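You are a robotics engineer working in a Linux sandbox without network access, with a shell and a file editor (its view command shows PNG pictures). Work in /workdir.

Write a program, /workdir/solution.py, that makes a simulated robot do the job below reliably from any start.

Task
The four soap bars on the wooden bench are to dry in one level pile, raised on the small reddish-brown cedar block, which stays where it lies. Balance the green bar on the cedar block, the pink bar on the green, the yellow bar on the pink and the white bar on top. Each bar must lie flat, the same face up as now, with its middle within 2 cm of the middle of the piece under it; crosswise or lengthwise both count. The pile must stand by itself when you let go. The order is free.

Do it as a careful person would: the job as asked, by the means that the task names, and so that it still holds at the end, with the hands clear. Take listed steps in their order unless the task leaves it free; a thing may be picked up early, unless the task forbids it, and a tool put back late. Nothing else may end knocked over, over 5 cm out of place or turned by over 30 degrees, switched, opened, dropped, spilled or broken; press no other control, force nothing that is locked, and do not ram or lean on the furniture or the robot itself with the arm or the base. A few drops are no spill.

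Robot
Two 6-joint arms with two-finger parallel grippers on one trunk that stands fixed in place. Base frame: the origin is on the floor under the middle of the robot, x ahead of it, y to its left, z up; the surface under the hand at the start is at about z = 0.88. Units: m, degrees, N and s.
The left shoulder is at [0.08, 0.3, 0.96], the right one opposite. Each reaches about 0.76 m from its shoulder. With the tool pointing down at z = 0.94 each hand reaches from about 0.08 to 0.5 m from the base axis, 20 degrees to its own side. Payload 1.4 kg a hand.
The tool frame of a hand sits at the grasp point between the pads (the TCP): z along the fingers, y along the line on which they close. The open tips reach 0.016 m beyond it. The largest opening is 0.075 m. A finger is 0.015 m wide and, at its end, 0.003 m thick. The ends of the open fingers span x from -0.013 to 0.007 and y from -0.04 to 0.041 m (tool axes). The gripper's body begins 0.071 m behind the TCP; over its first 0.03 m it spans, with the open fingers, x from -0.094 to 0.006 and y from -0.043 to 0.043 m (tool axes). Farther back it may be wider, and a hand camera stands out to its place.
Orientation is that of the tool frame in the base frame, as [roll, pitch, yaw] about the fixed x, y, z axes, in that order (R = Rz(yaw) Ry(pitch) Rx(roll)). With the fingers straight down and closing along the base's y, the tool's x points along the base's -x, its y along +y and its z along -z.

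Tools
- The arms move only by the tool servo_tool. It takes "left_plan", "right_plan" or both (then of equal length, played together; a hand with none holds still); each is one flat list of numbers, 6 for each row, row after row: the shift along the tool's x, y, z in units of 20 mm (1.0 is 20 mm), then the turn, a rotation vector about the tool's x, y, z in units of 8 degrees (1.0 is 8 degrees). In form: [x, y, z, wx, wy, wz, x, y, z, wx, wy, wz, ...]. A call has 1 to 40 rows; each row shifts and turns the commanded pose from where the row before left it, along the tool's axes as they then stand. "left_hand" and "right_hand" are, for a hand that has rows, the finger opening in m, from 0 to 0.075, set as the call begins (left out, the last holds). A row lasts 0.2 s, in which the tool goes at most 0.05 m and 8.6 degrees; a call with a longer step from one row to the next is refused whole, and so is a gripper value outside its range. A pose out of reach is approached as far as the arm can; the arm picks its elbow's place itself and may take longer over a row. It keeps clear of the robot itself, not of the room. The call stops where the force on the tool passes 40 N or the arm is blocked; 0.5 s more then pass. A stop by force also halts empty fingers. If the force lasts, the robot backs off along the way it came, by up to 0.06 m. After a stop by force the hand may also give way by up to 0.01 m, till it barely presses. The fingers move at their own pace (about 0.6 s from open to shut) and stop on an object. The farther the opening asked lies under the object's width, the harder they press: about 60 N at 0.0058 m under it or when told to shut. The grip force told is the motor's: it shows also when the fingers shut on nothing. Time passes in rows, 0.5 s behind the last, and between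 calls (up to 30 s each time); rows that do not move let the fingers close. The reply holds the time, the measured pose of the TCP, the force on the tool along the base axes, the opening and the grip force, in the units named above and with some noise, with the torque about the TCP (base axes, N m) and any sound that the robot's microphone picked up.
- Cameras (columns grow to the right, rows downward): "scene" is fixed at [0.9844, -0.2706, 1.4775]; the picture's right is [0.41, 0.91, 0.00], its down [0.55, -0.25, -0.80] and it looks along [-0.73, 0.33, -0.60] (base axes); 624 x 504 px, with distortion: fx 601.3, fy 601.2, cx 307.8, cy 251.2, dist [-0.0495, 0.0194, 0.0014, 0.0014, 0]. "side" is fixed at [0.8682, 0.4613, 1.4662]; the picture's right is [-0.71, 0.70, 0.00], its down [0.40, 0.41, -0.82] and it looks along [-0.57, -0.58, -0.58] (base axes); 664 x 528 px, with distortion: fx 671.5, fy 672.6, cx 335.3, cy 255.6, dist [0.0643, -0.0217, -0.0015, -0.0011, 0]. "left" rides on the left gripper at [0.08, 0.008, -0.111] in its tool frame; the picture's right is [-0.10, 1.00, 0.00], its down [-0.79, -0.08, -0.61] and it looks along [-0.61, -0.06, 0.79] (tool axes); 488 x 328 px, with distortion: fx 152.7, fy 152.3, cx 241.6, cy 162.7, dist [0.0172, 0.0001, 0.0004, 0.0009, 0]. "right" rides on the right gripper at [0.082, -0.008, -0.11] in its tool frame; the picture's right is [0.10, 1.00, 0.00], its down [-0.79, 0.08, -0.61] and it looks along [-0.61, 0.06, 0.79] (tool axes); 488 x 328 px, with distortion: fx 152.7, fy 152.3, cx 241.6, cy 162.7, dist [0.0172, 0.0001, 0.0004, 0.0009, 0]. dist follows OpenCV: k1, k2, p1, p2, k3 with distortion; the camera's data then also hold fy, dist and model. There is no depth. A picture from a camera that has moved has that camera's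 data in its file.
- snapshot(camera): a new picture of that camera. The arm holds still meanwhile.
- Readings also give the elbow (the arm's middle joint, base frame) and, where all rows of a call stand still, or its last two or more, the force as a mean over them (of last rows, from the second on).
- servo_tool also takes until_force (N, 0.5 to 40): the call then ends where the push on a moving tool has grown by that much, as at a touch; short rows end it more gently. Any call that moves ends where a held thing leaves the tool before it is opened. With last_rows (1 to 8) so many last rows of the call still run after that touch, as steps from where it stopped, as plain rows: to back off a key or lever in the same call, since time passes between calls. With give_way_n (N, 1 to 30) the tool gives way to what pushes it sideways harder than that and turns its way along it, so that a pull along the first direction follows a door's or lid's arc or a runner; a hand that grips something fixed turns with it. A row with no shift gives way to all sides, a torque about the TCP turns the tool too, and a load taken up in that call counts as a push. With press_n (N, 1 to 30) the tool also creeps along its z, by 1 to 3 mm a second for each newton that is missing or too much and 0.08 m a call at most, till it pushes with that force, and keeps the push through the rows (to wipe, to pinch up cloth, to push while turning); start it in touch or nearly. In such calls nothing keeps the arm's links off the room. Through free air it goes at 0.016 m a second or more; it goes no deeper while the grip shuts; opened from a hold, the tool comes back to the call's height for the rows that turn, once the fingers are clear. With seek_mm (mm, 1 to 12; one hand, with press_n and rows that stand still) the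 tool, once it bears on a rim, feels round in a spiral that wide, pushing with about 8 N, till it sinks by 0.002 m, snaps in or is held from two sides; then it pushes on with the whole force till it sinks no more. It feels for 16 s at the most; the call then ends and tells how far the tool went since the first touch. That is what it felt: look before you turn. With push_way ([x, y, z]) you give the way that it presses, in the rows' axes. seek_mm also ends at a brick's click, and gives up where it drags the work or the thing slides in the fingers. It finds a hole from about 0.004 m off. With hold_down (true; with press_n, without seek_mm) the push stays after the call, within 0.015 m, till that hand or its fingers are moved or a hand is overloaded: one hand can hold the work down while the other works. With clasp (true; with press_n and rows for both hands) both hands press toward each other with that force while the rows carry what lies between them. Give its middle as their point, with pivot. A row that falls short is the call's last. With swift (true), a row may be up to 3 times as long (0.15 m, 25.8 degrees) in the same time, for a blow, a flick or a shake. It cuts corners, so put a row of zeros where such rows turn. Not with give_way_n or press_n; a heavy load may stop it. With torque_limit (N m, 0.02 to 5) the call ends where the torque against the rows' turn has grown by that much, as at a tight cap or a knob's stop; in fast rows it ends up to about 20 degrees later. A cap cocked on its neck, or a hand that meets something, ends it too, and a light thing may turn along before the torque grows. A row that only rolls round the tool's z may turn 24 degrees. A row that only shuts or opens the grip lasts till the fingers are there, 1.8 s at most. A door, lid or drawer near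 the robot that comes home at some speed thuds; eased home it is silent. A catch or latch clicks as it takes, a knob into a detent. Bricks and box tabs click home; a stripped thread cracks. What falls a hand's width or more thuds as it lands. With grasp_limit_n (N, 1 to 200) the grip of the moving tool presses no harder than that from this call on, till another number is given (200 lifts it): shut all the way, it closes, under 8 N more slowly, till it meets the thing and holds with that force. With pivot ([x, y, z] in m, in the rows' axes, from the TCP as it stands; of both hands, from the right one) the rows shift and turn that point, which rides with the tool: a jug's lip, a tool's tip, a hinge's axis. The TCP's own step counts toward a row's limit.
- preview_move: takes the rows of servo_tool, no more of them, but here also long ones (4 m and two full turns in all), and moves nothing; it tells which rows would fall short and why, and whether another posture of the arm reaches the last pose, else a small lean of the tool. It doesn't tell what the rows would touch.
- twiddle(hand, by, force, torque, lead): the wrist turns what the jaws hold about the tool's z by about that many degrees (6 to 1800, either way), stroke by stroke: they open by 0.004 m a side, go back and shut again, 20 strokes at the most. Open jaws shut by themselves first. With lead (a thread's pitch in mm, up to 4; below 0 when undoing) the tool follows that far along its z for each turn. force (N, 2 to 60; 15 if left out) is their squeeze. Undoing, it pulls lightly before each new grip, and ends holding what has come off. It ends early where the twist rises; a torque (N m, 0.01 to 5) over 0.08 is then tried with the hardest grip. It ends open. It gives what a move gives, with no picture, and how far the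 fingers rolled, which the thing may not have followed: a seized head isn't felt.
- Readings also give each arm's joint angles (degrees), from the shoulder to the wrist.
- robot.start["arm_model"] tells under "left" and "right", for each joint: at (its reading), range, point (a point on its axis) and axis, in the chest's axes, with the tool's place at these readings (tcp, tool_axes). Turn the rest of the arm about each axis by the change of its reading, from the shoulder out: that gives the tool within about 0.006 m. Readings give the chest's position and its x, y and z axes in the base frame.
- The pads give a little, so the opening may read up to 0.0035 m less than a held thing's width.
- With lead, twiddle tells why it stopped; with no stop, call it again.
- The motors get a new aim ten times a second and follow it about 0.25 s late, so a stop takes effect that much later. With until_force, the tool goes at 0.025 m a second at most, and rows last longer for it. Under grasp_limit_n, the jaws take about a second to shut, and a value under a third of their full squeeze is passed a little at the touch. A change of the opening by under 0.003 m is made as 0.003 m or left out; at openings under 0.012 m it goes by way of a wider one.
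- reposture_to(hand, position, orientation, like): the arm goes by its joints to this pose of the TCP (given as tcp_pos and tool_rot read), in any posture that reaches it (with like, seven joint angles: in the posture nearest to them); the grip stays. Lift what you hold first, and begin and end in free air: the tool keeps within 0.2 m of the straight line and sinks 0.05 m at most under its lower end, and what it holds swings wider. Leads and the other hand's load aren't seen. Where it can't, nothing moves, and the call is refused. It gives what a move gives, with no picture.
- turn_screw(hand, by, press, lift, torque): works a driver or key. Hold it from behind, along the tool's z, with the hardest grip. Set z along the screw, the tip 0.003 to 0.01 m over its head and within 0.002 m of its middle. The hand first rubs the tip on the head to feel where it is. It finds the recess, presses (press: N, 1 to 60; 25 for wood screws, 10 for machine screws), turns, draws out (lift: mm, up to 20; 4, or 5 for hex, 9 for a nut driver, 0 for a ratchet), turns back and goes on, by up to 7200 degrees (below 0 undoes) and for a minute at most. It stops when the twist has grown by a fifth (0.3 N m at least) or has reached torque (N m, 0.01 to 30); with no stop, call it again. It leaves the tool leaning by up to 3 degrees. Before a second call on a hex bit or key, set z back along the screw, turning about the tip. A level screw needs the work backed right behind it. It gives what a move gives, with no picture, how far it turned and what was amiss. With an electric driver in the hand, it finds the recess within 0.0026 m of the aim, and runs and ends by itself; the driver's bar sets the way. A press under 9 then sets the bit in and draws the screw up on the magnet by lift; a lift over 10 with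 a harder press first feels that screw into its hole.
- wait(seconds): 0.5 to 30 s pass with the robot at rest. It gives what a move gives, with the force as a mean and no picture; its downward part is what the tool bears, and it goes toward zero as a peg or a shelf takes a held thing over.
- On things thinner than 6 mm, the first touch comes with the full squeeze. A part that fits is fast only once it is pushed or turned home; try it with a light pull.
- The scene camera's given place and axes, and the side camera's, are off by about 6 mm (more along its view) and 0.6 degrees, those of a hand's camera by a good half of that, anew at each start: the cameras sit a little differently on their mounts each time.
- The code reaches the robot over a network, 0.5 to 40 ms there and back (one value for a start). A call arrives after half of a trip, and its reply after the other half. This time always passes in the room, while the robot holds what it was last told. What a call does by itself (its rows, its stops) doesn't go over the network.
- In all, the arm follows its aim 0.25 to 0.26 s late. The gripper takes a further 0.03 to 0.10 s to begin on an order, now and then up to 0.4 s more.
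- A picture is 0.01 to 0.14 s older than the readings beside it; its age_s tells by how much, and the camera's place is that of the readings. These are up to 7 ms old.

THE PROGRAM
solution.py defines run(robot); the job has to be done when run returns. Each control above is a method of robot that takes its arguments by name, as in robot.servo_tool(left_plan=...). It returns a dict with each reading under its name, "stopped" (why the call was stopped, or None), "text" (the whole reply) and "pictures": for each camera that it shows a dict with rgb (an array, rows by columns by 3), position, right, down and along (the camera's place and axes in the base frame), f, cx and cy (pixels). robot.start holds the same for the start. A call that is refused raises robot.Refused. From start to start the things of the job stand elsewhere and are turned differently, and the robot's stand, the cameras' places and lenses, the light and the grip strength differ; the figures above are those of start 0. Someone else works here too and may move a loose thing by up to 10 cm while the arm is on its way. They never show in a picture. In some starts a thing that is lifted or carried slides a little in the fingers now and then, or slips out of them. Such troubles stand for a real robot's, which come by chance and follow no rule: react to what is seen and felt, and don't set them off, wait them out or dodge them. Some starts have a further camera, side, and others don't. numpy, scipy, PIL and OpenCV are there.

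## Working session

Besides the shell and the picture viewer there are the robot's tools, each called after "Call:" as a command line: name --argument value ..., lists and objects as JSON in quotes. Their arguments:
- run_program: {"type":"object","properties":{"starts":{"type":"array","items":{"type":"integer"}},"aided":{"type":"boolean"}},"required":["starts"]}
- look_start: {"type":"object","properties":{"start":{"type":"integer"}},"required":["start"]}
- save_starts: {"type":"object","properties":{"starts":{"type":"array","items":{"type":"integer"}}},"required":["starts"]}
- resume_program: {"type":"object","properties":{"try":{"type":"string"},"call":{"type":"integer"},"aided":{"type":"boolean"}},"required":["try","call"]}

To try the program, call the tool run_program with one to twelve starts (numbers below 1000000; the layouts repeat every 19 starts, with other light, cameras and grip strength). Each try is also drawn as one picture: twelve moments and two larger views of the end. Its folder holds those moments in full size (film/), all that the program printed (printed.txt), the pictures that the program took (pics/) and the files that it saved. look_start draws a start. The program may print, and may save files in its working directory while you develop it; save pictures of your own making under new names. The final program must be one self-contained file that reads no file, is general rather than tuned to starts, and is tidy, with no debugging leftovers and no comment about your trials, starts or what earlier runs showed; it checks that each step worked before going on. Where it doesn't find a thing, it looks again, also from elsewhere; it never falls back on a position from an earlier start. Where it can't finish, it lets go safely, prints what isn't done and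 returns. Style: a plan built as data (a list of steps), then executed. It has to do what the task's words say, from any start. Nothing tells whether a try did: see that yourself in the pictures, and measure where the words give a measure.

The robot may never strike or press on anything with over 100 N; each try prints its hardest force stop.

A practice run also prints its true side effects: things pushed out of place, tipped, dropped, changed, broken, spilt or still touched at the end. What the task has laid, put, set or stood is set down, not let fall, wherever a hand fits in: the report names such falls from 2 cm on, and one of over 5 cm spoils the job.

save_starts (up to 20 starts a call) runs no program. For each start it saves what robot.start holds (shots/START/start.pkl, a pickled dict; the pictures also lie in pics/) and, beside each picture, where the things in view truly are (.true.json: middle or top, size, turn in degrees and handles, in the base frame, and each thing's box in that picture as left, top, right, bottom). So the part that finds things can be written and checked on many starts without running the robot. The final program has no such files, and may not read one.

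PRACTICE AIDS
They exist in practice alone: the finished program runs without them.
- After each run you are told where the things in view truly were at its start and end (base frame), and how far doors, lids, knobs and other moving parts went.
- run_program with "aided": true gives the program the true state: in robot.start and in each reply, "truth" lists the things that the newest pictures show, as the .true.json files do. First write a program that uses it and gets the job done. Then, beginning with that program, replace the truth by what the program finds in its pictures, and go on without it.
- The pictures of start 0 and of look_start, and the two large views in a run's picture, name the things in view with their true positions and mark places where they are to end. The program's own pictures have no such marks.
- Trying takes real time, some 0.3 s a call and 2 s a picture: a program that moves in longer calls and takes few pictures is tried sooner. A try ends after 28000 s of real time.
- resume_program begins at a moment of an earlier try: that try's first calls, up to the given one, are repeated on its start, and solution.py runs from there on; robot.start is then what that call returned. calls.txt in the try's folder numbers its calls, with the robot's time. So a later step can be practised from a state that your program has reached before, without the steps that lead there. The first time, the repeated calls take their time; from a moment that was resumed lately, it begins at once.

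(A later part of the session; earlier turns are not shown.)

```bash
cd /workdir; cat src/a_geom.py src/b_see.py
```

```text
"""Pile four soap bars on the cedar block.

The hand readings are off by some degrees, so one filter fits the pieces, the
cameras and the arms' joint offsets to the outlines that the cameras see.  A plan
is a list of moves, each taking one bar with one grip to one place; it is made
anew from the pictures whenever a move has ended otherwise than planned.
"""
import contextlib
import copy
import functools
import itertools
from dataclasses import dataclass, replace

import cv2
import numpy as np
from numpy.linalg import inv, norm
from scipy.spatial.transform import Rotation

BENCH = 0.88
BLOCK = "cedar"
BARS = ("green", "pink", "yellow", "white")
PIECES = (BLOCK,) + BARS
HALF = {name: np.array([0.040, 0.026, 0.013]) for name in BARS}
HALF[BLOCK] = np.array([0.030, 0.018, 0.008])
ROUNDING = {name: 0.003 if name == BLOCK else 0.010 for name in PIECES}
HANDS = {"left": 1, "right": -1}
BAR_WIDTH, WIDE_OPEN = 2 * HALF[BARS[0]][1], 0.075
DEG = np.pi / 180


class Setback(Exception):
    """A step did not go as planned."""


class Slip(Setback):
    """A bar has left the fingers."""


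# ---------------------------------------------------------------- geometry

def frame(rotation=np.eye(3), origin=(0, 0, 0)):
    pose = np.eye(4)
    pose[:3, :3], pose[:3, 3] = rotation, origin
    return pose


def shift(x=0.0, y=0.0, z=0.0):
    return frame(origin=(x, y, z))


def twist(step):
    return frame(Rotation.from_rotvec(step[3:]).as_matrix(), step[:3])


def untwist(pose):
    return np.r_[pose[:3, 3], Rotation.from_matrix(pose[:3, :3]).as_rotvec()]


def rot_x(angle):
    c, s = np.cos(angle), np.sin(angle)
    return np.array([[1, 0, 0], [0, c, -s], [0, s, c]])


def rot_y(angle):
    c, s = np.cos(angle), np.sin(angle)
    return np.array([[c, 0, s], [0, 1, 0], [-s, 0, c]])


def rot_z(angle):
    c, s = np.cos(angle), np.sin(angle)
    return np.array([[c, -s, 0], [s, c, 0], [0, 0, 1]])


def carry(pose, points):
    return points @ pose[:3, :3].T + pose[:3, 3]


def local(pose, points):
    return (points - pose[:3, 3]) @ pose[:3, :3]


def yaw_of(pose):
    return np.arctan2(pose[1, 0], pose[0, 0])


def slant_of(pose):
    return np.arccos(min(1.0, abs(pose[2, 2])))


def apart(one, other):
    return norm(one[:2, 3] - other[:2, 3])


def lying(name, x, y, yaw, floor=BENCH):
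    return frame(rot_z(yaw), (x, y, floor + HALF[name][2]))


def top_of(name, pose):
    return pose[2, 3] + HALF[name][2]


def box(xs, ys, zs):
    return np.array(list(itertools.product(xs, ys, zs)), float)


def distance_to(name, pose, points):
    """Signed distance of points from a piece, which is a rounded box."""
    beyond = np.abs(local(pose, points)) - HALF[name] + ROUNDING[name]
    return norm(np.maximum(beyond, 0), axis=-1) + np.minimum(beyond.max(-1), 0) - ROUNDING[name]


def gap_to(name, pose, points):
    """The least distance of points from a piece and from the space under it."""
    lifted = np.c_[points[:, :2], np.maximum(points[:, 2], pose[2, 3])]
    return distance_to(name, pose, lifted).min()


def corners(name, pose):
    return carry(pose, box(*np.outer(HALF[name], (-1, 1))))


def underside(name):
    """Points under a piece's outline, in its own frame."""
    x, y, z = HALF[name]
    points = box(np.linspace(-x, x, 7), np.linspace(-y, y, 5), (-z,))
    points[(np.abs(points) > HALF[name] - 1e-6).all(1), :2] *= 0.91
    return points


def rests_on(name, pose, other, other_pose):
    return (pose[2, 3] > top_of(other, other_pose)
            and gap_to(other, other_pose, carry(pose, underside(name))) < 0.006)


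# ---------------------------------------------------------------- the arms

UPPER_ARM, FOREARM, WRIST_LINK = 0.264, 0.2522, 0.074
SHOULDER_OUT, ELBOW_STRAIGHT = 0.02, 13.76 * DEG
WRIST_IN_TOOL = np.array([-0.044, 0, -0.1663])
JOINT_LOW = np.array([-100, -60, 26, -82, -75, -112]) * DEG
JOINT_HIGH = np.array([100, 112, 150, 82, 75, 112]) * DEG
# Cuts across a finger: z, x from, x to, thickness.
FINGER = ((0.016, -0.008, 0.006, 0.003), (0.008, -0.014, 0.007, 0.004),
          (-0.003, -0.021, 0.007, 0.005), (-0.015, -0.029, 0.007, 0.008),
          (-0.027, -0.035, 0.007, 0.013), (-0.041, -0.045, 0.007, 0.019),
          (-0.055, -0.055, 0.007, 0.026))
PALM = box(np.linspace(-0.094, 0.007, 5), np.linspace(-0.07, 0.07, 7), (-0.055, -0.085))
RACKS = box((-0.094, -0.065), (-0.095, 0.095), (-0.06, -0.08))
CAMERA = box((-0.013, 0.013), (-0.02, 0, 0.02), (-0.013, 0, 0.013)) @ rot_y(38 * DEG) + (0.087, 0, -0.12)
STALK = box(np.linspace(0, 0.07, 5), (-0.012, 0.012), (-0.11, -0.13))
HOUSING = box((-0.08, -0.044, -0.008), (-0.035, 0, 0.035), (-0.11, -0.14, -0.17, -0.2))
# The rim of a finger as the hand's camera sees it, y counted from the pad.
FINGER_RIM = 0.001 * np.array([(-13, 0, 10), (-9, 0, 13.5), (-5, 0, 16), (0, 0, 16.5), (6, 1, 15), (6, 2.3, 12),
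                               (6, 3.5, 7), (6, 4.5, -1), (6, 5.8, -8), (6, 7.8, -15)])


def arm_base(hand):
    return np.array([0.06, 0.3 * HANDS[hand], 0.96])


def chain(hand, q):
    """The tool's pose, and a point on each joint's axis with that axis."""
    swing = rot_z(q[0])
    pitched = swing @ rot_y(q[1] + q[2] + q[3])
    tool = pitched @ rot_x(q[4]) @ rot_z(q[5])
    shoulder = arm_base(hand) + SHOULDER_OUT * swing[:, 0]
    elbow = shoulder + UPPER_ARM * swing @ rot_y(q[1])[:, 2]
    bend = elbow + FOREARM * swing @ rot_y(q[1] + q[2] - ELBOW_STRAIGHT)[:, 2]
    wrist = bend + WRIST_LINK * pitched[:, 2]
    points = np.array([arm_base(hand), shoulder, elbow, bend, wrist, wrist])
    axes = np.array([swing[:, 2], *[swing[:, 1]] * 3, pitched[:, 0], tool[:, 2]])
    return frame(tool, wrist - tool @ WRIST_IN_TOOL), points, axes


def forward(hand, q):
    return chain(hand, q)[0]


def inverse(hand, tool):
    """Joint angles for a tool pose; beyond reach the elbow comes out straight."""
    wrist = carry(tool, WRIST_IN_TOOL) - arm_base(hand)
    swing = np.arctan2(wrist[1], wrist[0])
    axes = rot_z(-swing) @ tool[:3, :3]
    pitch = np.arctan2(axes[0, 2], axes[2, 2]) % (2 * np.pi)
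    out = np.hypot(wrist[0], wrist[1]) - SHOULDER_OUT - WRIST_LINK * np.sin(pitch)
    up = wrist[2] - WRIST_LINK * np.cos(pitch)
    cosine = (out ** 2 + up ** 2 - UPPER_ARM ** 2 - FOREARM ** 2) / (2 * UPPER_ARM * FOREARM)
    bend = np.arccos(min(1.0, max(-1.0, cosine)))
    shoulder = np.arctan2(out, up) - np.arctan2(FOREARM * np.sin(bend), UPPER_ARM + FOREARM * np.cos(bend))
    elbow = bend + ELBOW_STRAIGHT
    return np.array([swing, shoulder, elbow, pitch - shoulder - elbow,
                     np.arcsin(-axes[1, 2]), np.arctan2(axes[1, 0], axes[1, 1])])


def raised(hand, q, height):
    """The posture in which the shoulder alone has lifted the tool by about that height."""
    tool, points, _ = chain(hand, q)
    return q - np.eye(6)[1] * height / norm(tool[:2, 3] - points[1, :2])


def finger_points(opening, side):
    return np.vstack([box(np.linspace(x0, x1, 3), side * (opening / 2 + np.array([0, thick])), (z,))
                      for z, x0, x1, thick in FINGER])


@functools.lru_cache(maxsize=None)
def hand_points(opening):
    return np.vstack([finger_points(opening, 1), finger_points(opening, -1), PALM, RACKS, CAMERA, STALK, HOUSING])


def pointing(yaw, tilt, lean=0.0):
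    """Tool axes: down, the tips swung forward by tilt and sideways by lean."""
    return rot_z(yaw) @ rot_x(lean) @ rot_y(np.pi - tilt)


# ---------------------------------------------------------------- pictures

SEEN, FAIR, SURE = 0.3, 0.55, 0.78  # merits of a fit to a picture
SLIDING = (0.03, 0.03, 1e-5, 1e-4, 1e-4, 1)  # how freely a piece that lies flat may be fitted


def soft(value, width):
    return 0.5 + 0.5 * np.tanh(value / (2 * width))


def camera_pose(picture):
    axes = np.array([picture["right"], picture["down"], picture["along"]]).T
    return frame(Rotation.from_matrix(axes).as_matrix(), picture["position"])


class View:
    """One picture, with maps that tell how much each pixel looks like each piece."""

    def __init__(self, camera, picture):
        self.camera = camera
        self.focal = np.array([picture["f"], picture.get("fy", picture["f"])])
        self.centre = np.array([picture["cx"], picture["cy"]])
        self.lens = picture.get("dist", np.zeros(5))
        self.pose = self.told = camera_pose(picture)
        self.rgb = cv2.GaussianBlur(np.asarray(picture["rgb"], np.float32), (0, 0), 0.7)
        self.size = np.array(self.rgb.shape[1::-1])
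        self.robot = np.zeros(self.rgb.shape[:2], np.float32)

        logs = np.log(self.rgb + 6)
        red, blue = logs[..., 0] - logs[..., 1], logs[..., 2] - logs[..., 1]
        magenta, warm, light = 0.86 * red + 0.51 * blue, 0.51 * red - 0.86 * blue, logs.mean(2)
        wood = self.bench_pixels() & (np.abs(magenta) < 0.15) & (warm > 0.2) & (light > 3.8)
        if wood.sum() > 200:
            magenta, warm = magenta - np.median(magenta[wood]), warm - np.median(warm[wood]) + 0.43
        light = light - np.median(light[wood] if wood.sum() > 200 else light)
        self.tones = np.dstack([magenta, 0.7 * warm, 0.25 * light])
        lit, redness = soft(light + 1.7, 0.1), 0.86 * magenta + 0.51 * warm
        pinkness = magenta - 0.45 * warm
        self.likeness = {
            "green": soft(-magenta - 0.2, 0.04) * soft(-redness, 0.03) * lit,
            "yellow": soft(-magenta - 0.13, 0.03) * soft(redness - 0.02, 0.03) * soft(warm - 0.55, 0.06) * lit,
            "pink": soft(magenta - 0.16, 0.03) * soft(pinkness - 0.12, 0.03) * lit,
            "white": soft(0.28 - warm, 0.03) * soft(0.12 - np.abs(magenta), 0.02) * soft(light + 0.6, 0.08),
            BLOCK: soft(magenta - 0.1, 0.02) * soft(0.2 - pinkness, 0.03) * lit,
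            "wood": soft(0.12 - np.abs(magenta), 0.02) * soft(warm - 0.22, 0.03) * lit,
            "finger": soft(-0.6 - light, 0.1)}
        self.bright = soft(light - 0.2, 0.08)

    def bench_pixels(self):
        """Pixels that look at the bench before the robot."""
        columns, rows = np.meshgrid(*((np.arange(n) - c) / f for n, c, f in zip(self.size, self.centre, self.focal)))
        rays = np.dstack([columns, rows, np.ones_like(rows)]) @ self.told[:3, :3].T
        hits = self.told[:3, 3] + rays * ((BENCH - self.told[2, 3]) / np.minimum(rays[..., 2:], -1e-6))
        return (np.abs(hits[..., 0] - 0.55) < 0.18) & (np.abs(hits[..., 1]) < 0.45)

    def project(self, points):
        """Pixels of points, and whether they are in the picture."""
        seen = local(self.pose, points)
        flat = seen[..., :2] / np.maximum(seen[..., 2:], 1e-3)
        x, y = np.moveaxis(np.clip(flat, -4, 4), -1, 0)
        k1, k2, p1, p2, k3 = self.lens
        r2 = np.minimum(x * x + y * y, 4)
        gain = 1 + r2 * (k1 + r2 * (k2 + r2 * k3))
        pixels = np.stack([x * gain + 2 * p1 * x * y + p2 * (r2 + 2 * x * x),
                           y * gain + 2 * p2 * x * y + p1 * (r2 + 2 * y * y)], -1) * self.focal + self.centre
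        return pixels, (seen[..., 2] > 0.01) & ((pixels > 1) & (pixels < self.size - 2)).all(-1)

    @staticmethod
    def sample(image, pixels):
        return cv2.remap(image, pixels.astype(np.float32), None, cv2.INTER_LINEAR, borderMode=cv2.BORDER_REPLICATE)

    def mask_of(self, parts):
        """The pixels covered by convex parts, each given by points."""
        mask = np.zeros(self.rgb.shape[:2], np.uint8)
        for points in parts:
            if local(self.pose, points)[:, 2].min() > 0.005:
                cv2.fillConvexPoly(mask, cv2.convexHull(self.project(points)[0].round().astype(np.int32)), 1)
        return cv2.dilate(mask, np.ones((5, 5), np.uint8)).astype(np.float32)

    def sight_of(self, points, name, others):
        """Pixels of points on a piece, and which of them neither the robot nor another piece hides."""
        pixels, shown = self.project(points)
        shown &= self.sample(self.robot, pixels[None])[0] < 0.5
        eye = self.pose[:3, 3]
        length = norm(points - eye, axis=1, keepdims=True)
        rays = (points - eye) / length
        for other in others.keys() - {name}:
            depths = rays @ (others[other][:3, 3] - eye)[:, None] + np.linspace(-0.045, 0.045, 13)
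            on_rays = eye + rays[:, None] * np.minimum(depths, length - 0.004)[..., None]
            shown &= distance_to(other, others[other], on_rays).min(1) > length[:, 0] / self.focal[0]
        return pixels, shown

    def resolves(self, name, pose):
        """Whether a piece there is large enough in the picture to be told from other things."""
        return self.focal[0] * HALF[name][0] / norm(pose[:3, 3] - self.pose[:3, 3]) > 15

    def metres_per_pixel(self, points, normals, tangents):
        here, across, along = (self.project(points + 1e-4 * step)[0] for step in (0, normals, tangents))
        across, along = across - here, along - here
        width = np.abs(across[:, 0] * along[:, 1] - across[:, 1] * along[:, 0]) / (norm(along, axis=1) + 1e-12)
        return 1e-4 / np.maximum(width, 1e-3)

    def profiles(self, points, normals, scale, reach):
        """Pixels on lines across an outline, in half-pixel steps from inside to outside."""
        steps = np.arange(-reach - 3, reach + 3.1, 0.5)
        return (steps, *self.project(points[:, None] + normals[:, None] * (scale[:, None] * steps)[..., None]))


def halfway(colours, steps, index):
    """Where each colour profile changes from inside to outside, near the given index."""
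    window = colours[np.arange(len(index))[:, None], index[:, None] + np.arange(-4, 5)]
    inside, outside = window[:, :1], window[:, -1:]
    share = ((window - outside) * (inside - outside)).sum(2) / (((inside - outside) ** 2).sum(2) + 1e-6)
    return steps[index - 4] + 0.5 * (np.clip(share, 0, 1).sum(1) - 0.5)


class Outline:
    """A piece's expected outline in a view, and how far off it the real edge lies."""
    COUNT = 64

    def __init__(self, view, name, pose, others):
        self.view, self.name, self.mask = view, name, view.robot
        eye = view.pose[:3, 3]
        self.points, self.normals = self.rim(eye, name, pose)
        tangents = np.cross(self.normals, self.points - eye)
        self.scale = np.maximum(view.metres_per_pixel(self.points, self.normals, tangents), 0.001)
        pixels, self.open = view.sight_of(self.points, name, others)
        self.weight = np.minimum(1, norm(pixels - np.roll(pixels, 1, 0), axis=1) / 3)

    def rim(self, eye, name, pose):
        core, radius, axes = HALF[name] - ROUNDING[name], ROUNDING[name], pose[:3, :3]
        distance = norm(pose[:3, 3] - eye)
        sight = (pose[:3, 3] - eye) / distance
        across = np.linalg.svd(sight[None])[2][1]
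        angles = np.linspace(0, 2 * np.pi, 145)[:, None]
        normals = ring = np.cos(angles) * across + np.sin(angles) * np.cross(sight, across)
        for _ in range(6):
            sine = np.minimum((np.abs(normals @ axes) @ core + radius) / distance, 0.95)[:, None]
            normals = np.sqrt(1 - sine ** 2) * ring - sine * sight
        points = carry(pose, np.sign(normals @ axes) * core) + radius * normals
        rays = (points - eye) / norm(points - eye, axis=1, keepdims=True)
        arc = np.r_[0, np.cumsum(norm(np.diff(rays, axis=0), axis=1))]
        even = (np.arange(self.COUNT) + 0.5) / self.COUNT * arc[-1]
        both = np.stack([np.interp(even, arc, column) for column in np.c_[points, normals].T], 1)
        return both[:, :3], both[:, 3:] / norm(both[:, 3:], axis=1, keepdims=True)

    def search(self, reach):
        """Offsets of the edge in pixels, where the piece's colour ends, and which were found."""
        steps, pixels, inside = self.view.profiles(self.points, self.normals, self.scale, reach)
        total = np.cumsum(self.view.sample(self.view.likeness[self.name], pixels), 1)
        drop = (2 * total[:, 6:-6] - total[:, :-12] - total[:, 12:]) / 6 * np.exp(-0.3 * (steps[6:-6] / reach) ** 2)
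        rows, best = np.arange(len(drop)), drop.argmax(1)
        free = self.view.sample(self.mask, pixels)[rows, best + 6] < 0.5
        found = self.open & free & (drop[rows, best] > 0.25) & inside[rows, best] & inside[rows, best + 12]
        return steps[best + 6] + 0.25, found

    def refine(self):
        """The same to a fraction of a pixel, for an outline that nearly fits."""
        steps, pixels, inside = self.view.profiles(self.points, self.normals, self.scale, 2)
        like, tones = self.view.sample(self.view.likeness[self.name], pixels), self.view.sample(self.view.tones, pixels)
        contrast = norm(tones[:, 7:-5] - tones[:, 5:-7], axis=2)
        within = np.maximum(like[:, 2:-10], like[:, :-12])
        rows, best = np.arange(len(like)), (contrast * (0.15 + within) * (1.2 - like[:, 10:-2])).argmax(1)
        found = self.open & (contrast[rows, best] > 0.03) & (within[rows, best] > 0.3) & inside.all(1)
        return halfway(self.view.sample(self.view.rgb, pixels), steps, best + 6), found

    def measure(self, reach):
        return self.search(reach) if reach > 2 else self.refine()

    def grade(self):
        """How much of the outline is in sight, and the share of that which fits."""
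        offsets, found = self.refine()
        return self.open.mean(), (found & (np.abs(offsets) < 1.2)).sum() / max(1, self.open.sum())

    def sharpness(self):
        """The share of the outline that lies on an edge, above all one with the piece's colour inside."""
        inner, outer = (self.view.project(self.points + side * self.normals * self.scale[:, None])[0][None]
                        for side in (-1.3, 1.3))
        contrast = norm(self.view.sample(self.view.tones, inner) - self.view.sample(self.view.tones, outer), axis=2)
        within = self.view.sample(self.view.likeness[self.name], inner)
        return (np.minimum(1, contrast / 0.09) * (0.5 + 0.5 * within))[0, self.open].sum() / max(1, self.open.sum())

    def lever(self, pose):
        """Outward shift of the outline, in pixels, per small move of the given frame."""
        return np.c_[self.normals @ pose[:3, :3],
                     np.cross(self.points - pose[:3, 3], self.normals) @ pose[:3, :3]] / self.scale[:, None]

    def joint_lever(self, points, axes):
        return (np.cross(self.points[:, None] - points, self.normals[:, None]) * axes).sum(2) / self.scale[:, None]


class FingerOutline(Outline):
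    """The rims of the dark, open fingers, which show how the hand's camera sits."""

    def __init__(self, view, tool, opening):
        self.view, self.name, self.mask = view, "finger", np.zeros_like(view.robot)
        points, normals = [], []
        for side in (1, -1):
            rim = carry(tool, (FINGER_RIM + (0, opening / 2, 0)) * (1, side, 1))
            points.append((rim[1:] + rim[:-1]) / 2)
            normals.append(side * np.cross(np.diff(rim, axis=0), points[-1] - view.pose[:3, 3]))
        self.points, self.normals = np.vstack(points), np.vstack(normals)
        self.normals /= norm(self.normals, axis=1, keepdims=True)
        tangents = np.cross(self.normals, self.points - view.pose[:3, 3])
        self.scale = view.metres_per_pixel(self.points, self.normals, tangents)
        self.open, self.weight = view.project(self.points)[1], np.full(len(self.points), 3.0)

    def best_seat(self):
        """The shift of the camera that best lays the rims on dark edges, and the share that then lie on one."""
        shifts = 0.001 * box(np.arange(-12, 13), np.arange(-12, 13), np.arange(-14, 15, 2))
        points = self.points - (shifts @ self.view.pose[:3, :3].T)[:, None]
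        inner, outer = (self.view.sample(self.view.tones[..., 2], self.view.project(points + side * step)[0])
                        for step in [1.5 * self.normals * self.scale[:, None]] for side in (-1, 1))
        scores = np.clip((outer - inner) / 0.18, -0.5, 1).mean(1)
        best = (scores - 0.1 * (norm(shifts, axis=1) / 0.012) ** 2).argmax()
        return shifts[best], scores[best]


def robust_step(levers, offsets, weights, prior, moved, reach):
    """A least-squares step that discounts stray edges, and the information after it."""
    step = np.zeros(len(prior))
    for slack in (2, 2, 1, 1, 1):
        spread = np.maximum(0.8, slack * reach / 3)
        weight = weights / (1 + ((offsets - levers @ step) / spread) ** 2) ** 2 / (0.7 * np.sqrt(spread))
        information = prior + levers.T @ (levers * weight[:, None])
        step = np.linalg.solve(information, levers.T @ (weight * offsets) - prior @ moved)
    return step, information


BENCH_GRID = np.stack(np.meshgrid(np.arange(0.28, 0.78, 0.004), np.arange(-0.48, 0.48, 0.004), indexing="ij"), -1)
PAST_EDGE = 0.42  # beyond this x, what is not wood is a thing on the bench and not the floor


def cells(points):
    index = np.round((points[:, :2] - BENCH_GRID[0, 0]) / 0.004).astype(int)
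    return tuple(np.clip(index, 0, np.array(BENCH_GRID.shape[:2]) - 1).T)


def top_view(view, image, height, mask):
    """An image laid out over BENCH_GRID at a height, and where the view shows that."""
    pixels, inside = view.project(np.dstack([BENCH_GRID, np.full(BENCH_GRID.shape[:2], height)]))
    shown = (inside & (view.sample(mask, pixels) < 0.5)).astype(np.float32)
    return view.sample(image, pixels) * shown, shown


def colour_spots(view, name, height, count=4):
    """Places where a patch of about the piece's size has its colour."""
    emphasis = 0.5 + 0.5 * view.bright if name == "white" else 1
    likeness, _ = top_view(view, view.likeness[name] * emphasis, height, view.robot)
    radius = 0.004 * np.hypot(*np.mgrid[-18:19, -18:19])
    middle, ring = radius < 0.85 * HALF[name][1], np.abs(radius - HALF[name][0] - 0.022) < 0.008
    response = cv2.filter2D(likeness, -1, (middle / middle.sum() - 0.7 * ring / ring.sum()).astype(np.float32))
    response = cv2.GaussianBlur(response, (0, 0), 2)
    for _ in range(count):
        if response.max() > 0.2:
            spot = BENCH_GRID[np.unravel_index(response.argmax(), response.shape)]
            response[norm(BENCH_GRID - spot, axis=2) < 0.045] = 0
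            yield spot


def fit_piece(view, name, pose, others, spread):
    """Move a piece alone till its outline fits."""
    prior = np.diag(np.asarray(spread, float) ** -2)
    start = pose
    for reach in (12, 9, 6, 4, 3, 2, 2):
        outline = Outline(view, name, pose, others)
        offsets, found = outline.measure(reach)
        step, _ = robust_step(outline.lever(pose)[found], offsets[found], outline.weight[found],
                              prior, untwist(inv(start) @ pose), reach)
        pose = pose @ twist(step)
    return pose


def filling(view, name, pose, others):
    """How much of a piece's top face has the piece's colour; all of it if the face is hidden."""
    face = carry(pose, box(*(np.linspace(-0.7, 0.7, 5) * half for half in HALF[name][:2]), HALF[name][2:]))
    pixels, shown = view.sight_of(face, name, others)
    return view.sample(view.likeness[name], pixels[None])[0][shown].mean() if shown.sum() >= 8 else 1.0


def merit(view, name, pose, others):
    """How well a pose explains the picture: the edges fit, and the colour fills it and ends there."""
    outline = Outline(view, name, pose, others)
    sight, fit = outline.grade()
    if sight < 0.45:
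        return 0.0
    around = view.project((outline.points + outline.normals * 4 * outline.scale[:, None])[outline.open])[0]
    spill = view.sample(view.likeness[name], around[None]).mean() * (0.9 if name in BARS[:3] else 0.4)
    return fit * min(1, filling(view, name, pose, others) / 0.7) * (1 - spill) * (0.8 + 0.2 * sight)


def lowest_of(name, pose):
    return pose[2, 3] - np.abs(pose[2, :3]) @ (HALF[name] - ROUNDING[name]) - ROUNDING[name]


def possible(name, pose, others):
    """Whether a piece can lie there: in no other one, and flat on the bench or borne by a piece."""
    middle, bottom = carry(pose, underside(name) * (0.85, 0.8, 0)), carry(pose, underside(name))
    if any(distance_to(other, place, middle).min() < 0 for other, place in others.items()):
        return False
    if slant_of(pose) < 5 * DEG and lowest_of(name, pose) < BENCH + 0.004:
        return True
    return any(gap_to(other, place, bottom) < 0.006 for other, place in others.items())


def leaning(view, name, pose, others):
    """The best fit near a pose of a piece that touches the bench but need not lie flat."""
    for _ in range(2):
        pose = fit_piece(view, name, pose, others, (0.02, 0.02, 0.005, 0.3, 0.3, 0.4))
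        ray = pose[:3, 3] - view.pose[:3, 3]
        pose = shift(*ray * (BENCH - lowest_of(name, pose)) / min(ray[2], -0.02)) @ pose
    return pose


def candidates(view, name, others):
    """Poses that fit patches of a piece's colour: flat on the bench, flat on another piece, or leaning."""
    seeds = [(x, y, BENCH) for x, y in colour_spots(view, name, BENCH + HALF[name][2])]
    for other, place in others.items() if name in BARS else ():
        seed = (*place[:2, 3], top_of(other, place))
        if filling(view, name, lying(name, *seed[:2], 0, seed[2]), {}) > 0.3:
            seeds.append(seed)
    for x, y, floor in seeds:
        fits = [fit_piece(view, name, lying(name, x, y, yaw, floor), others, SLIDING) for yaw in np.arange(4) * 45 * DEG]
        best = max(fits, key=lambda pose: merit(view, name, pose, others))
        yield best
        if name in BARS and floor == BENCH and any(apart(best, place) < 0.08 for place in others.values()):
            tipped = leaning(view, name, best, others)
            if 8 * DEG < slant_of(tipped) < 45 * DEG and merit(view, name, best, others) < SURE:
                yield tipped
```

```bash
cd /workdir; cat src/c_world.py
```

```text
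# ---------------------------------------------------------------- the belief

FIXED_CAMERAS = ("scene", "side")
SLOTS = {key: slice(6 * index, 6 * index + 6)
         for index, key in enumerate(FIXED_CAMERAS + ("left", "right", "left arm", "right arm") + PIECES)}
EDGE_WEIGHT = 0.15
UNSURE_FLAT, UNSURE_LEANING = (0.03, 0.03, 2e-4, 0.003, 0.003, 0.3), (0.03, 0.03, 0.006, 0.1, 0.1, 0.3)


class World:
    """Where cameras, arms and pieces truly are, kept in one Kalman filter."""

    def __init__(self, start):
        self.covariance = np.eye(6 * len(SLOTS))
        self.mounts = {camera: np.eye(4) for camera in FIXED_CAMERAS + tuple(HANDS)}
        self.offsets = {hand: np.zeros(6) for hand in HANDS}
        self.joints, self.widths = {}, {}
        self.places = {}  # in the base frame, but that of a held bar in the tool's
        self.held, self.holder = None, None
        self.merits = {}  # the best that each piece has fitted a picture where it is now
        self.seated = set()  # the hand cameras that have been fitted to the fingers
        self.wood = {}  # for each camera, how much each cell of BENCH_GRID last looked like bare wood
        self.fixtures = np.zeros(BENCH_GRID.shape[:2])  # the cells that other things took up at first
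        for camera in FIXED_CAMERAS:
            self.forget(camera, (0.008, 0.008, 0.014, 0.012, 0.012, 0.012))
        for hand, side in HANDS.items():
            self.forget(hand, (0.003, 0.003, 0.005, 0.008, 0.008, 0.008))
            self.forget(hand + " arm", [3 * DEG] * 6)
            posture = inverse(hand, frame(pointing(0, 20 * DEG), (0.45, 0.2 * side, 0.92)))
            lever = self.arm_lever(hand, posture, forward(hand, posture))
            self.condition(lever[:3], np.zeros(3), [0.008] * 3)
        self.read(start)

    def forget(self, key, spread):
        self.covariance[SLOTS[key], :] = self.covariance[:, SLOTS[key]] = 0
        self.loosen(key, spread)

    def loosen(self, key, spread):
        self.covariance[SLOTS[key], SLOTS[key]] += np.diag(np.square(spread))

    def condition(self, levers, offsets, spread):
        gain = self.covariance @ levers.T @ inv(levers @ self.covariance @ levers.T + np.diag(np.square(spread)))
        self.covariance = self.covariance - gain @ levers @ self.covariance
        self.nudge(gain @ offsets)

    def nudge(self, step):
        self.mounts = {camera: pose @ twist(step[SLOTS[camera]]) for camera, pose in self.mounts.items()}
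        self.places = {name: pose @ twist(step[SLOTS[name]]) for name, pose in self.places.items()}
        self.offsets = {hand: q + step[SLOTS[hand + " arm"]] for hand, q in self.offsets.items()}

    def arm_lever(self, hand, q, pose):
        """The small move of a frame that rides on the hand, per change of the state."""
        _, points, axes = chain(hand, q)
        lever = np.zeros((6, len(self.covariance)))
        lever[:, SLOTS[hand + " arm"]] = np.c_[np.cross(axes, pose[:3, 3] - points) @ pose[:3, :3],
                                               axes @ pose[:3, :3]].T
        return lever

    def read(self, reading):
        """Take in the motors' readings; the offsets drift as the joints move."""
        for hand in HANDS:
            axes = Rotation.from_euler("xyz", reading[hand + "_tool_rot"], degrees=True).as_matrix()
            joints = inverse(hand, frame(axes, reading[hand + "_tcp_pos"]))
            travel = np.abs(joints - self.joints.get(hand, joints))
            self.loosen(hand + " arm", np.minimum(0.3 * travel, 0.15 * DEG + 0.01 * travel) + 0.003 * travel.max())
            self.joints[hand], self.widths[hand] = joints, reading[hand + "_width"]

    def posture(self, hand):
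        return self.joints[hand] + self.offsets[hand]

    def tool(self, hand):
        return forward(hand, self.posture(hand))

    def pose(self, name):
        return self.tool(self.holder) @ self.places[name] if name == self.held else self.places[name]

    def poses(self):
        return {name: self.pose(name) for name in self.places}

    def resting(self):
        return {name: pose for name, pose in self.places.items() if name != self.held}

    def couple(self, name, hand, sign):
        change = np.eye(len(self.covariance))
        change[SLOTS[name]] += sign * self.arm_lever(hand, self.posture(hand), self.pose(name))
        self.covariance = change @ self.covariance @ change.T

    def attach(self, name, hand, leaning):
        """The jaws have shut on a bar, which centres it and lines it up with them."""
        self.couple(name, hand, -1)
        place = inv(self.tool(hand)) @ self.places[name]
        across = np.sign(place[1, 1]) * place[:3, 1]
        turn = Rotation.from_rotvec(place[:3, 2] * (np.cross(across, (0, 1, 0)) @ place[:3, 2]))
        self.places[name] = frame(turn.as_matrix() @ place[:3, :3], place[:3, 3] * (1, 0, 1))
        self.held, self.holder = name, hand
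        self.loosen(name, (0.002, 0.0015, 0.002, (8 if leaning else 2) * DEG, 2 * DEG, 2 * DEG))
        self.merits[name] = 1.0

    def detach(self, floor):
        """The held bar has been let go of and lies flat at that height."""
        name, pose = self.held, self.pose(self.held)
        self.couple(name, self.holder, 1)
        self.held, self.holder = None, None
        self.places[name] = lying(name, *pose[:2, 3], yaw_of(pose), floor)
        for index in range(SLOTS[name].start + 2, SLOTS[name].start + 5):
            self.covariance[index, :] = self.covariance[:, index] = 0
        self.loosen(name, (0.002, 0.002, 4e-4, 0.005, 0.005, 2 * DEG))

    def lose(self, name):
        self.places.pop(name, None)
        self.merits.pop(name, None)
        if name == self.held:
            self.held, self.holder = None, None

    def robot_parts(self, camera):
        parts = []
        for hand in HANDS:
            tool, points, _ = chain(hand, self.posture(hand))
            fingers = [finger_points(self.widths[hand], side) for side in (1, -1)]
            parts += [carry(tool, part) for part in fingers + [PALM, RACKS]]
            if camera != hand:
                parts += [carry(tool, part) for part in (CAMERA, STALK, HOUSING)]
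                ball = box(*[(-0.035, 0.035)] * 3)
                parts += [np.vstack([ball + one, ball + other]) for one, other in zip(points[:4], points[1:])]
        return parts

    def aim(self, view):
        """Put a view's camera where it is believed to be."""
        camera = view.camera
        view.pose = view.told @ self.mounts[camera]
        if camera in HANDS:
            view.pose = self.tool(camera) @ inv(forward(camera, self.joints[camera])) @ view.pose
        view.robot = view.mask_of(self.robot_parts(camera))

    def outline(self, view, name):
        """The expected outline of a piece or the fingers, and its shift in pixels per change of the state."""
        camera, poses = view.camera, self.poses()
        if name == "finger":
            outline, holder = FingerOutline(view, self.tool(camera), self.widths[camera]), camera
        else:
            outline, holder = Outline(view, name, poses[name], poses), self.holder if name == self.held else None
        levers = np.zeros((len(outline.points), len(self.covariance)))
        levers[:, SLOTS[camera]] = -outline.lever(view.pose)
        if name in poses:
            levers[:, SLOTS[name]] = outline.lever(poses[name])
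        for hand, sign in ((holder, 1), (camera, -1)):
            if hand in HANDS:
                levers[:, SLOTS[hand + " arm"]] += sign * outline.joint_lever(*chain(hand, self.posture(hand))[1:])
        return outline, levers

    def shows_fingers(self, view):
        return view.camera in HANDS and view.camera != self.holder and self.widths[view.camera] > 0.06

    def seat(self, view):
        """Find roughly how a hand's camera sits, if the fingers stand out clearly in its view."""
        self.aim(view)
        outline, levers = self.outline(view, "finger")
        offset, score = outline.best_seat()
        if score > 0.48:
            self.condition(levers, levers[:, SLOTS[view.camera]][:, :3] @ offset, np.full(len(levers), 2.0))
            self.seated.add(view.camera)

    def absorb(self, view, names):
        """Correct the belief so that the named pieces fit a view."""
        self.aim(view)
        if self.shows_fingers(view) and view.camera in self.seated:
            names = names + ["finger"]
        reaches = {}
        for name in names:
            outline, levers = self.outline(view, name)
            if outline.open.sum() >= 4:
                doubt = np.sqrt(((levers @ self.covariance) * levers).sum(1)[outline.open].mean())
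                reaches[name] = np.clip(3 * doubt + 2, 5, 30)
        if not reaches:
            return
        prior, moved = inv(self.covariance), np.zeros(len(self.covariance))
        for share in (1, 0.8, 0.6, 0.4, 0.25, 0.12, 0, 0):
            rows = []
            for name, widest in reaches.items():
                reach = max(2, round(share * widest))
                outline, levers = self.outline(view, name)
                offsets, found = outline.measure(reach)
                rows.append(np.c_[offsets, EDGE_WEIGHT * outline.weight, np.full(len(found), reach), levers][found])
            rows = np.vstack(rows)
            step, information = robust_step(rows[:, 3:], rows[:, 0], rows[:, 1], prior, moved, rows[:, 2])
            moved += step
            self.nudge(step)
            self.aim(view)
        self.covariance = inv(information)

    def load_on(self, name):
        resting = self.resting()
        return [other for other in resting if name in resting and rests_on(other, resting[other], name, resting[name])]

    def trusted(self, name, level):
        """Whether a piece, or one that it bears, has fitted a picture that well where it is now."""
        return self.merits.get(name, 0) >= level or any(self.trusted(other, level) for other in self.load_on(name))

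    def doubt(self, name):
        """Have a piece, and those under it, be sought and confirmed anew."""
        if name in self.resting():
            self.merits[name] = 0.0
        for other in self.resting():
            if name in self.load_on(other):
                self.doubt(other)

    def judge(self, view):
        """The merit of each piece that a view shows well enough to tell."""
        poses, merits = self.poses(), {}
        for name, pose in poses.items():
            if (view.resolves(name, pose) and not self.load_on(name)
                    and Outline(view, name, pose, poses).open.mean() > 0.5):
                merits[name] = merit(view, name, pose, poses)
        return merits

    def needed(self, name, present):
        """The merit that another pose must have to replace the believed one, whose merit in a view is present."""
        if name not in self.places:
            return FAIR
        if self.trusted(name, SURE):
            return np.inf if present is None else max(SURE, present + 0.4)
        return SURE if self.load_on(name) else max(FAIR, self.merits[name] + 0.1, (present or 0) + 0.2)

    def seek(self, view, name, needed):
        """The best pose of a piece in a view if it has the needed merit; on a fixture it must fit all but perfectly."""
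        others = {other: pose for other, pose in self.resting().items() if other != name}
        options = list(candidates(view, name, others))
        if name in self.places:
            options.append(fit_piece(view, name, self.places[name], others, SLIDING))
        found = None
        for pose in options:
            score = merit(view, name, pose, self.poses())
            on_fixture = self.fixtures[cells(carry(pose, underside(name)))].mean() > 0.4
            if score > max(needed, 0.9 * on_fixture) and view.resolves(name, pose) and possible(name, pose, others):
                needed, found = score, pose
        return found

    def follow_slide(self, view):
        """See in a view from its own hand whether the held bar has slid down in the fingers."""
        self.aim(view)
        name, poses = self.held, self.poses()
        drops = np.arange(0, 0.017, 0.001)
        drop = max(drops, key=lambda drop: Outline(view, name, shift(z=-drop) @ poses[name], poses).sharpness() - 15 * drop)
        if drop > 0.0015:
            self.places[name] = inv(self.tool(self.holder)) @ shift(z=-drop) @ poses[name]
            self.loosen(name, (0.001, 0, 0.001, 0, 2 * DEG, 0))
        self.loosen(name, (3e-4, 1e-4, 6e-4, 0.2 * DEG, 0.8 * DEG, 0.2 * DEG))

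    def see(self, view):
        """Take in a picture, and tell the merits in it.  Pieces that do not fit it are sought anew."""
        if self.shows_fingers(view) and view.camera not in self.seated:
            self.seat(view)
        for name in self.resting():
            self.loosen(name, (1e-4, 1e-4, 0, 0, 0, 0.002))
        if view.camera == self.holder:
            self.follow_slide(view)
        trial = copy.deepcopy(self)
        trial.absorb(view, list(self.places))
        merits = trial.judge(view)
        needs = {name: self.needed(name, merits.get(name)) for name in PIECES if name != self.held}
        needs = {name: needed for name, needed in needs.items() if needed < 0.95}
        if needs:
            trial = copy.deepcopy(self)
            trial.absorb(view, [name for name in self.places if name not in needs])
        for name, needed in needs.items():
            pose = trial.seek(view, name, needed)
            if pose is not None:
                self.places[name], trial.places[name], self.merits[name] = pose, pose, needed - 0.1
                self.forget(name, UNSURE_FLAT if slant_of(pose) < 5 * DEG else UNSURE_LEANING)
        self.absorb(view, list(self.places))
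        merits = self.judge(view)
        for name, score in merits.items():
            self.merits[name] = max(self.merits[name], score)
        self.note_wood(view)
        return merits

    def note_wood(self, view):
        hidden = view.robot + view.mask_of([corners(name, pose) for name, pose in self.poses().items()])
        wood, shown = top_view(view, view.likeness["wood"], BENCH, hidden)
        self.wood[view.camera] = np.where(shown > 0, wood, self.wood.get(view.camera, -1))

    def note_fixtures(self):
        self.fixtures = self.clutter() * (BENCH_GRID[..., 0] > PAST_EDGE)

    def clutter(self):
        """The cells of BENCH_GRID that no camera has seen as bare wood, though some has seen them."""
        wood = np.max(list(self.wood.values()), axis=0)
        return cv2.morphologyEx(((wood >= 0) & (wood < 0.5)).astype(np.uint8), cv2.MORPH_OPEN, np.ones((2, 2)))
```

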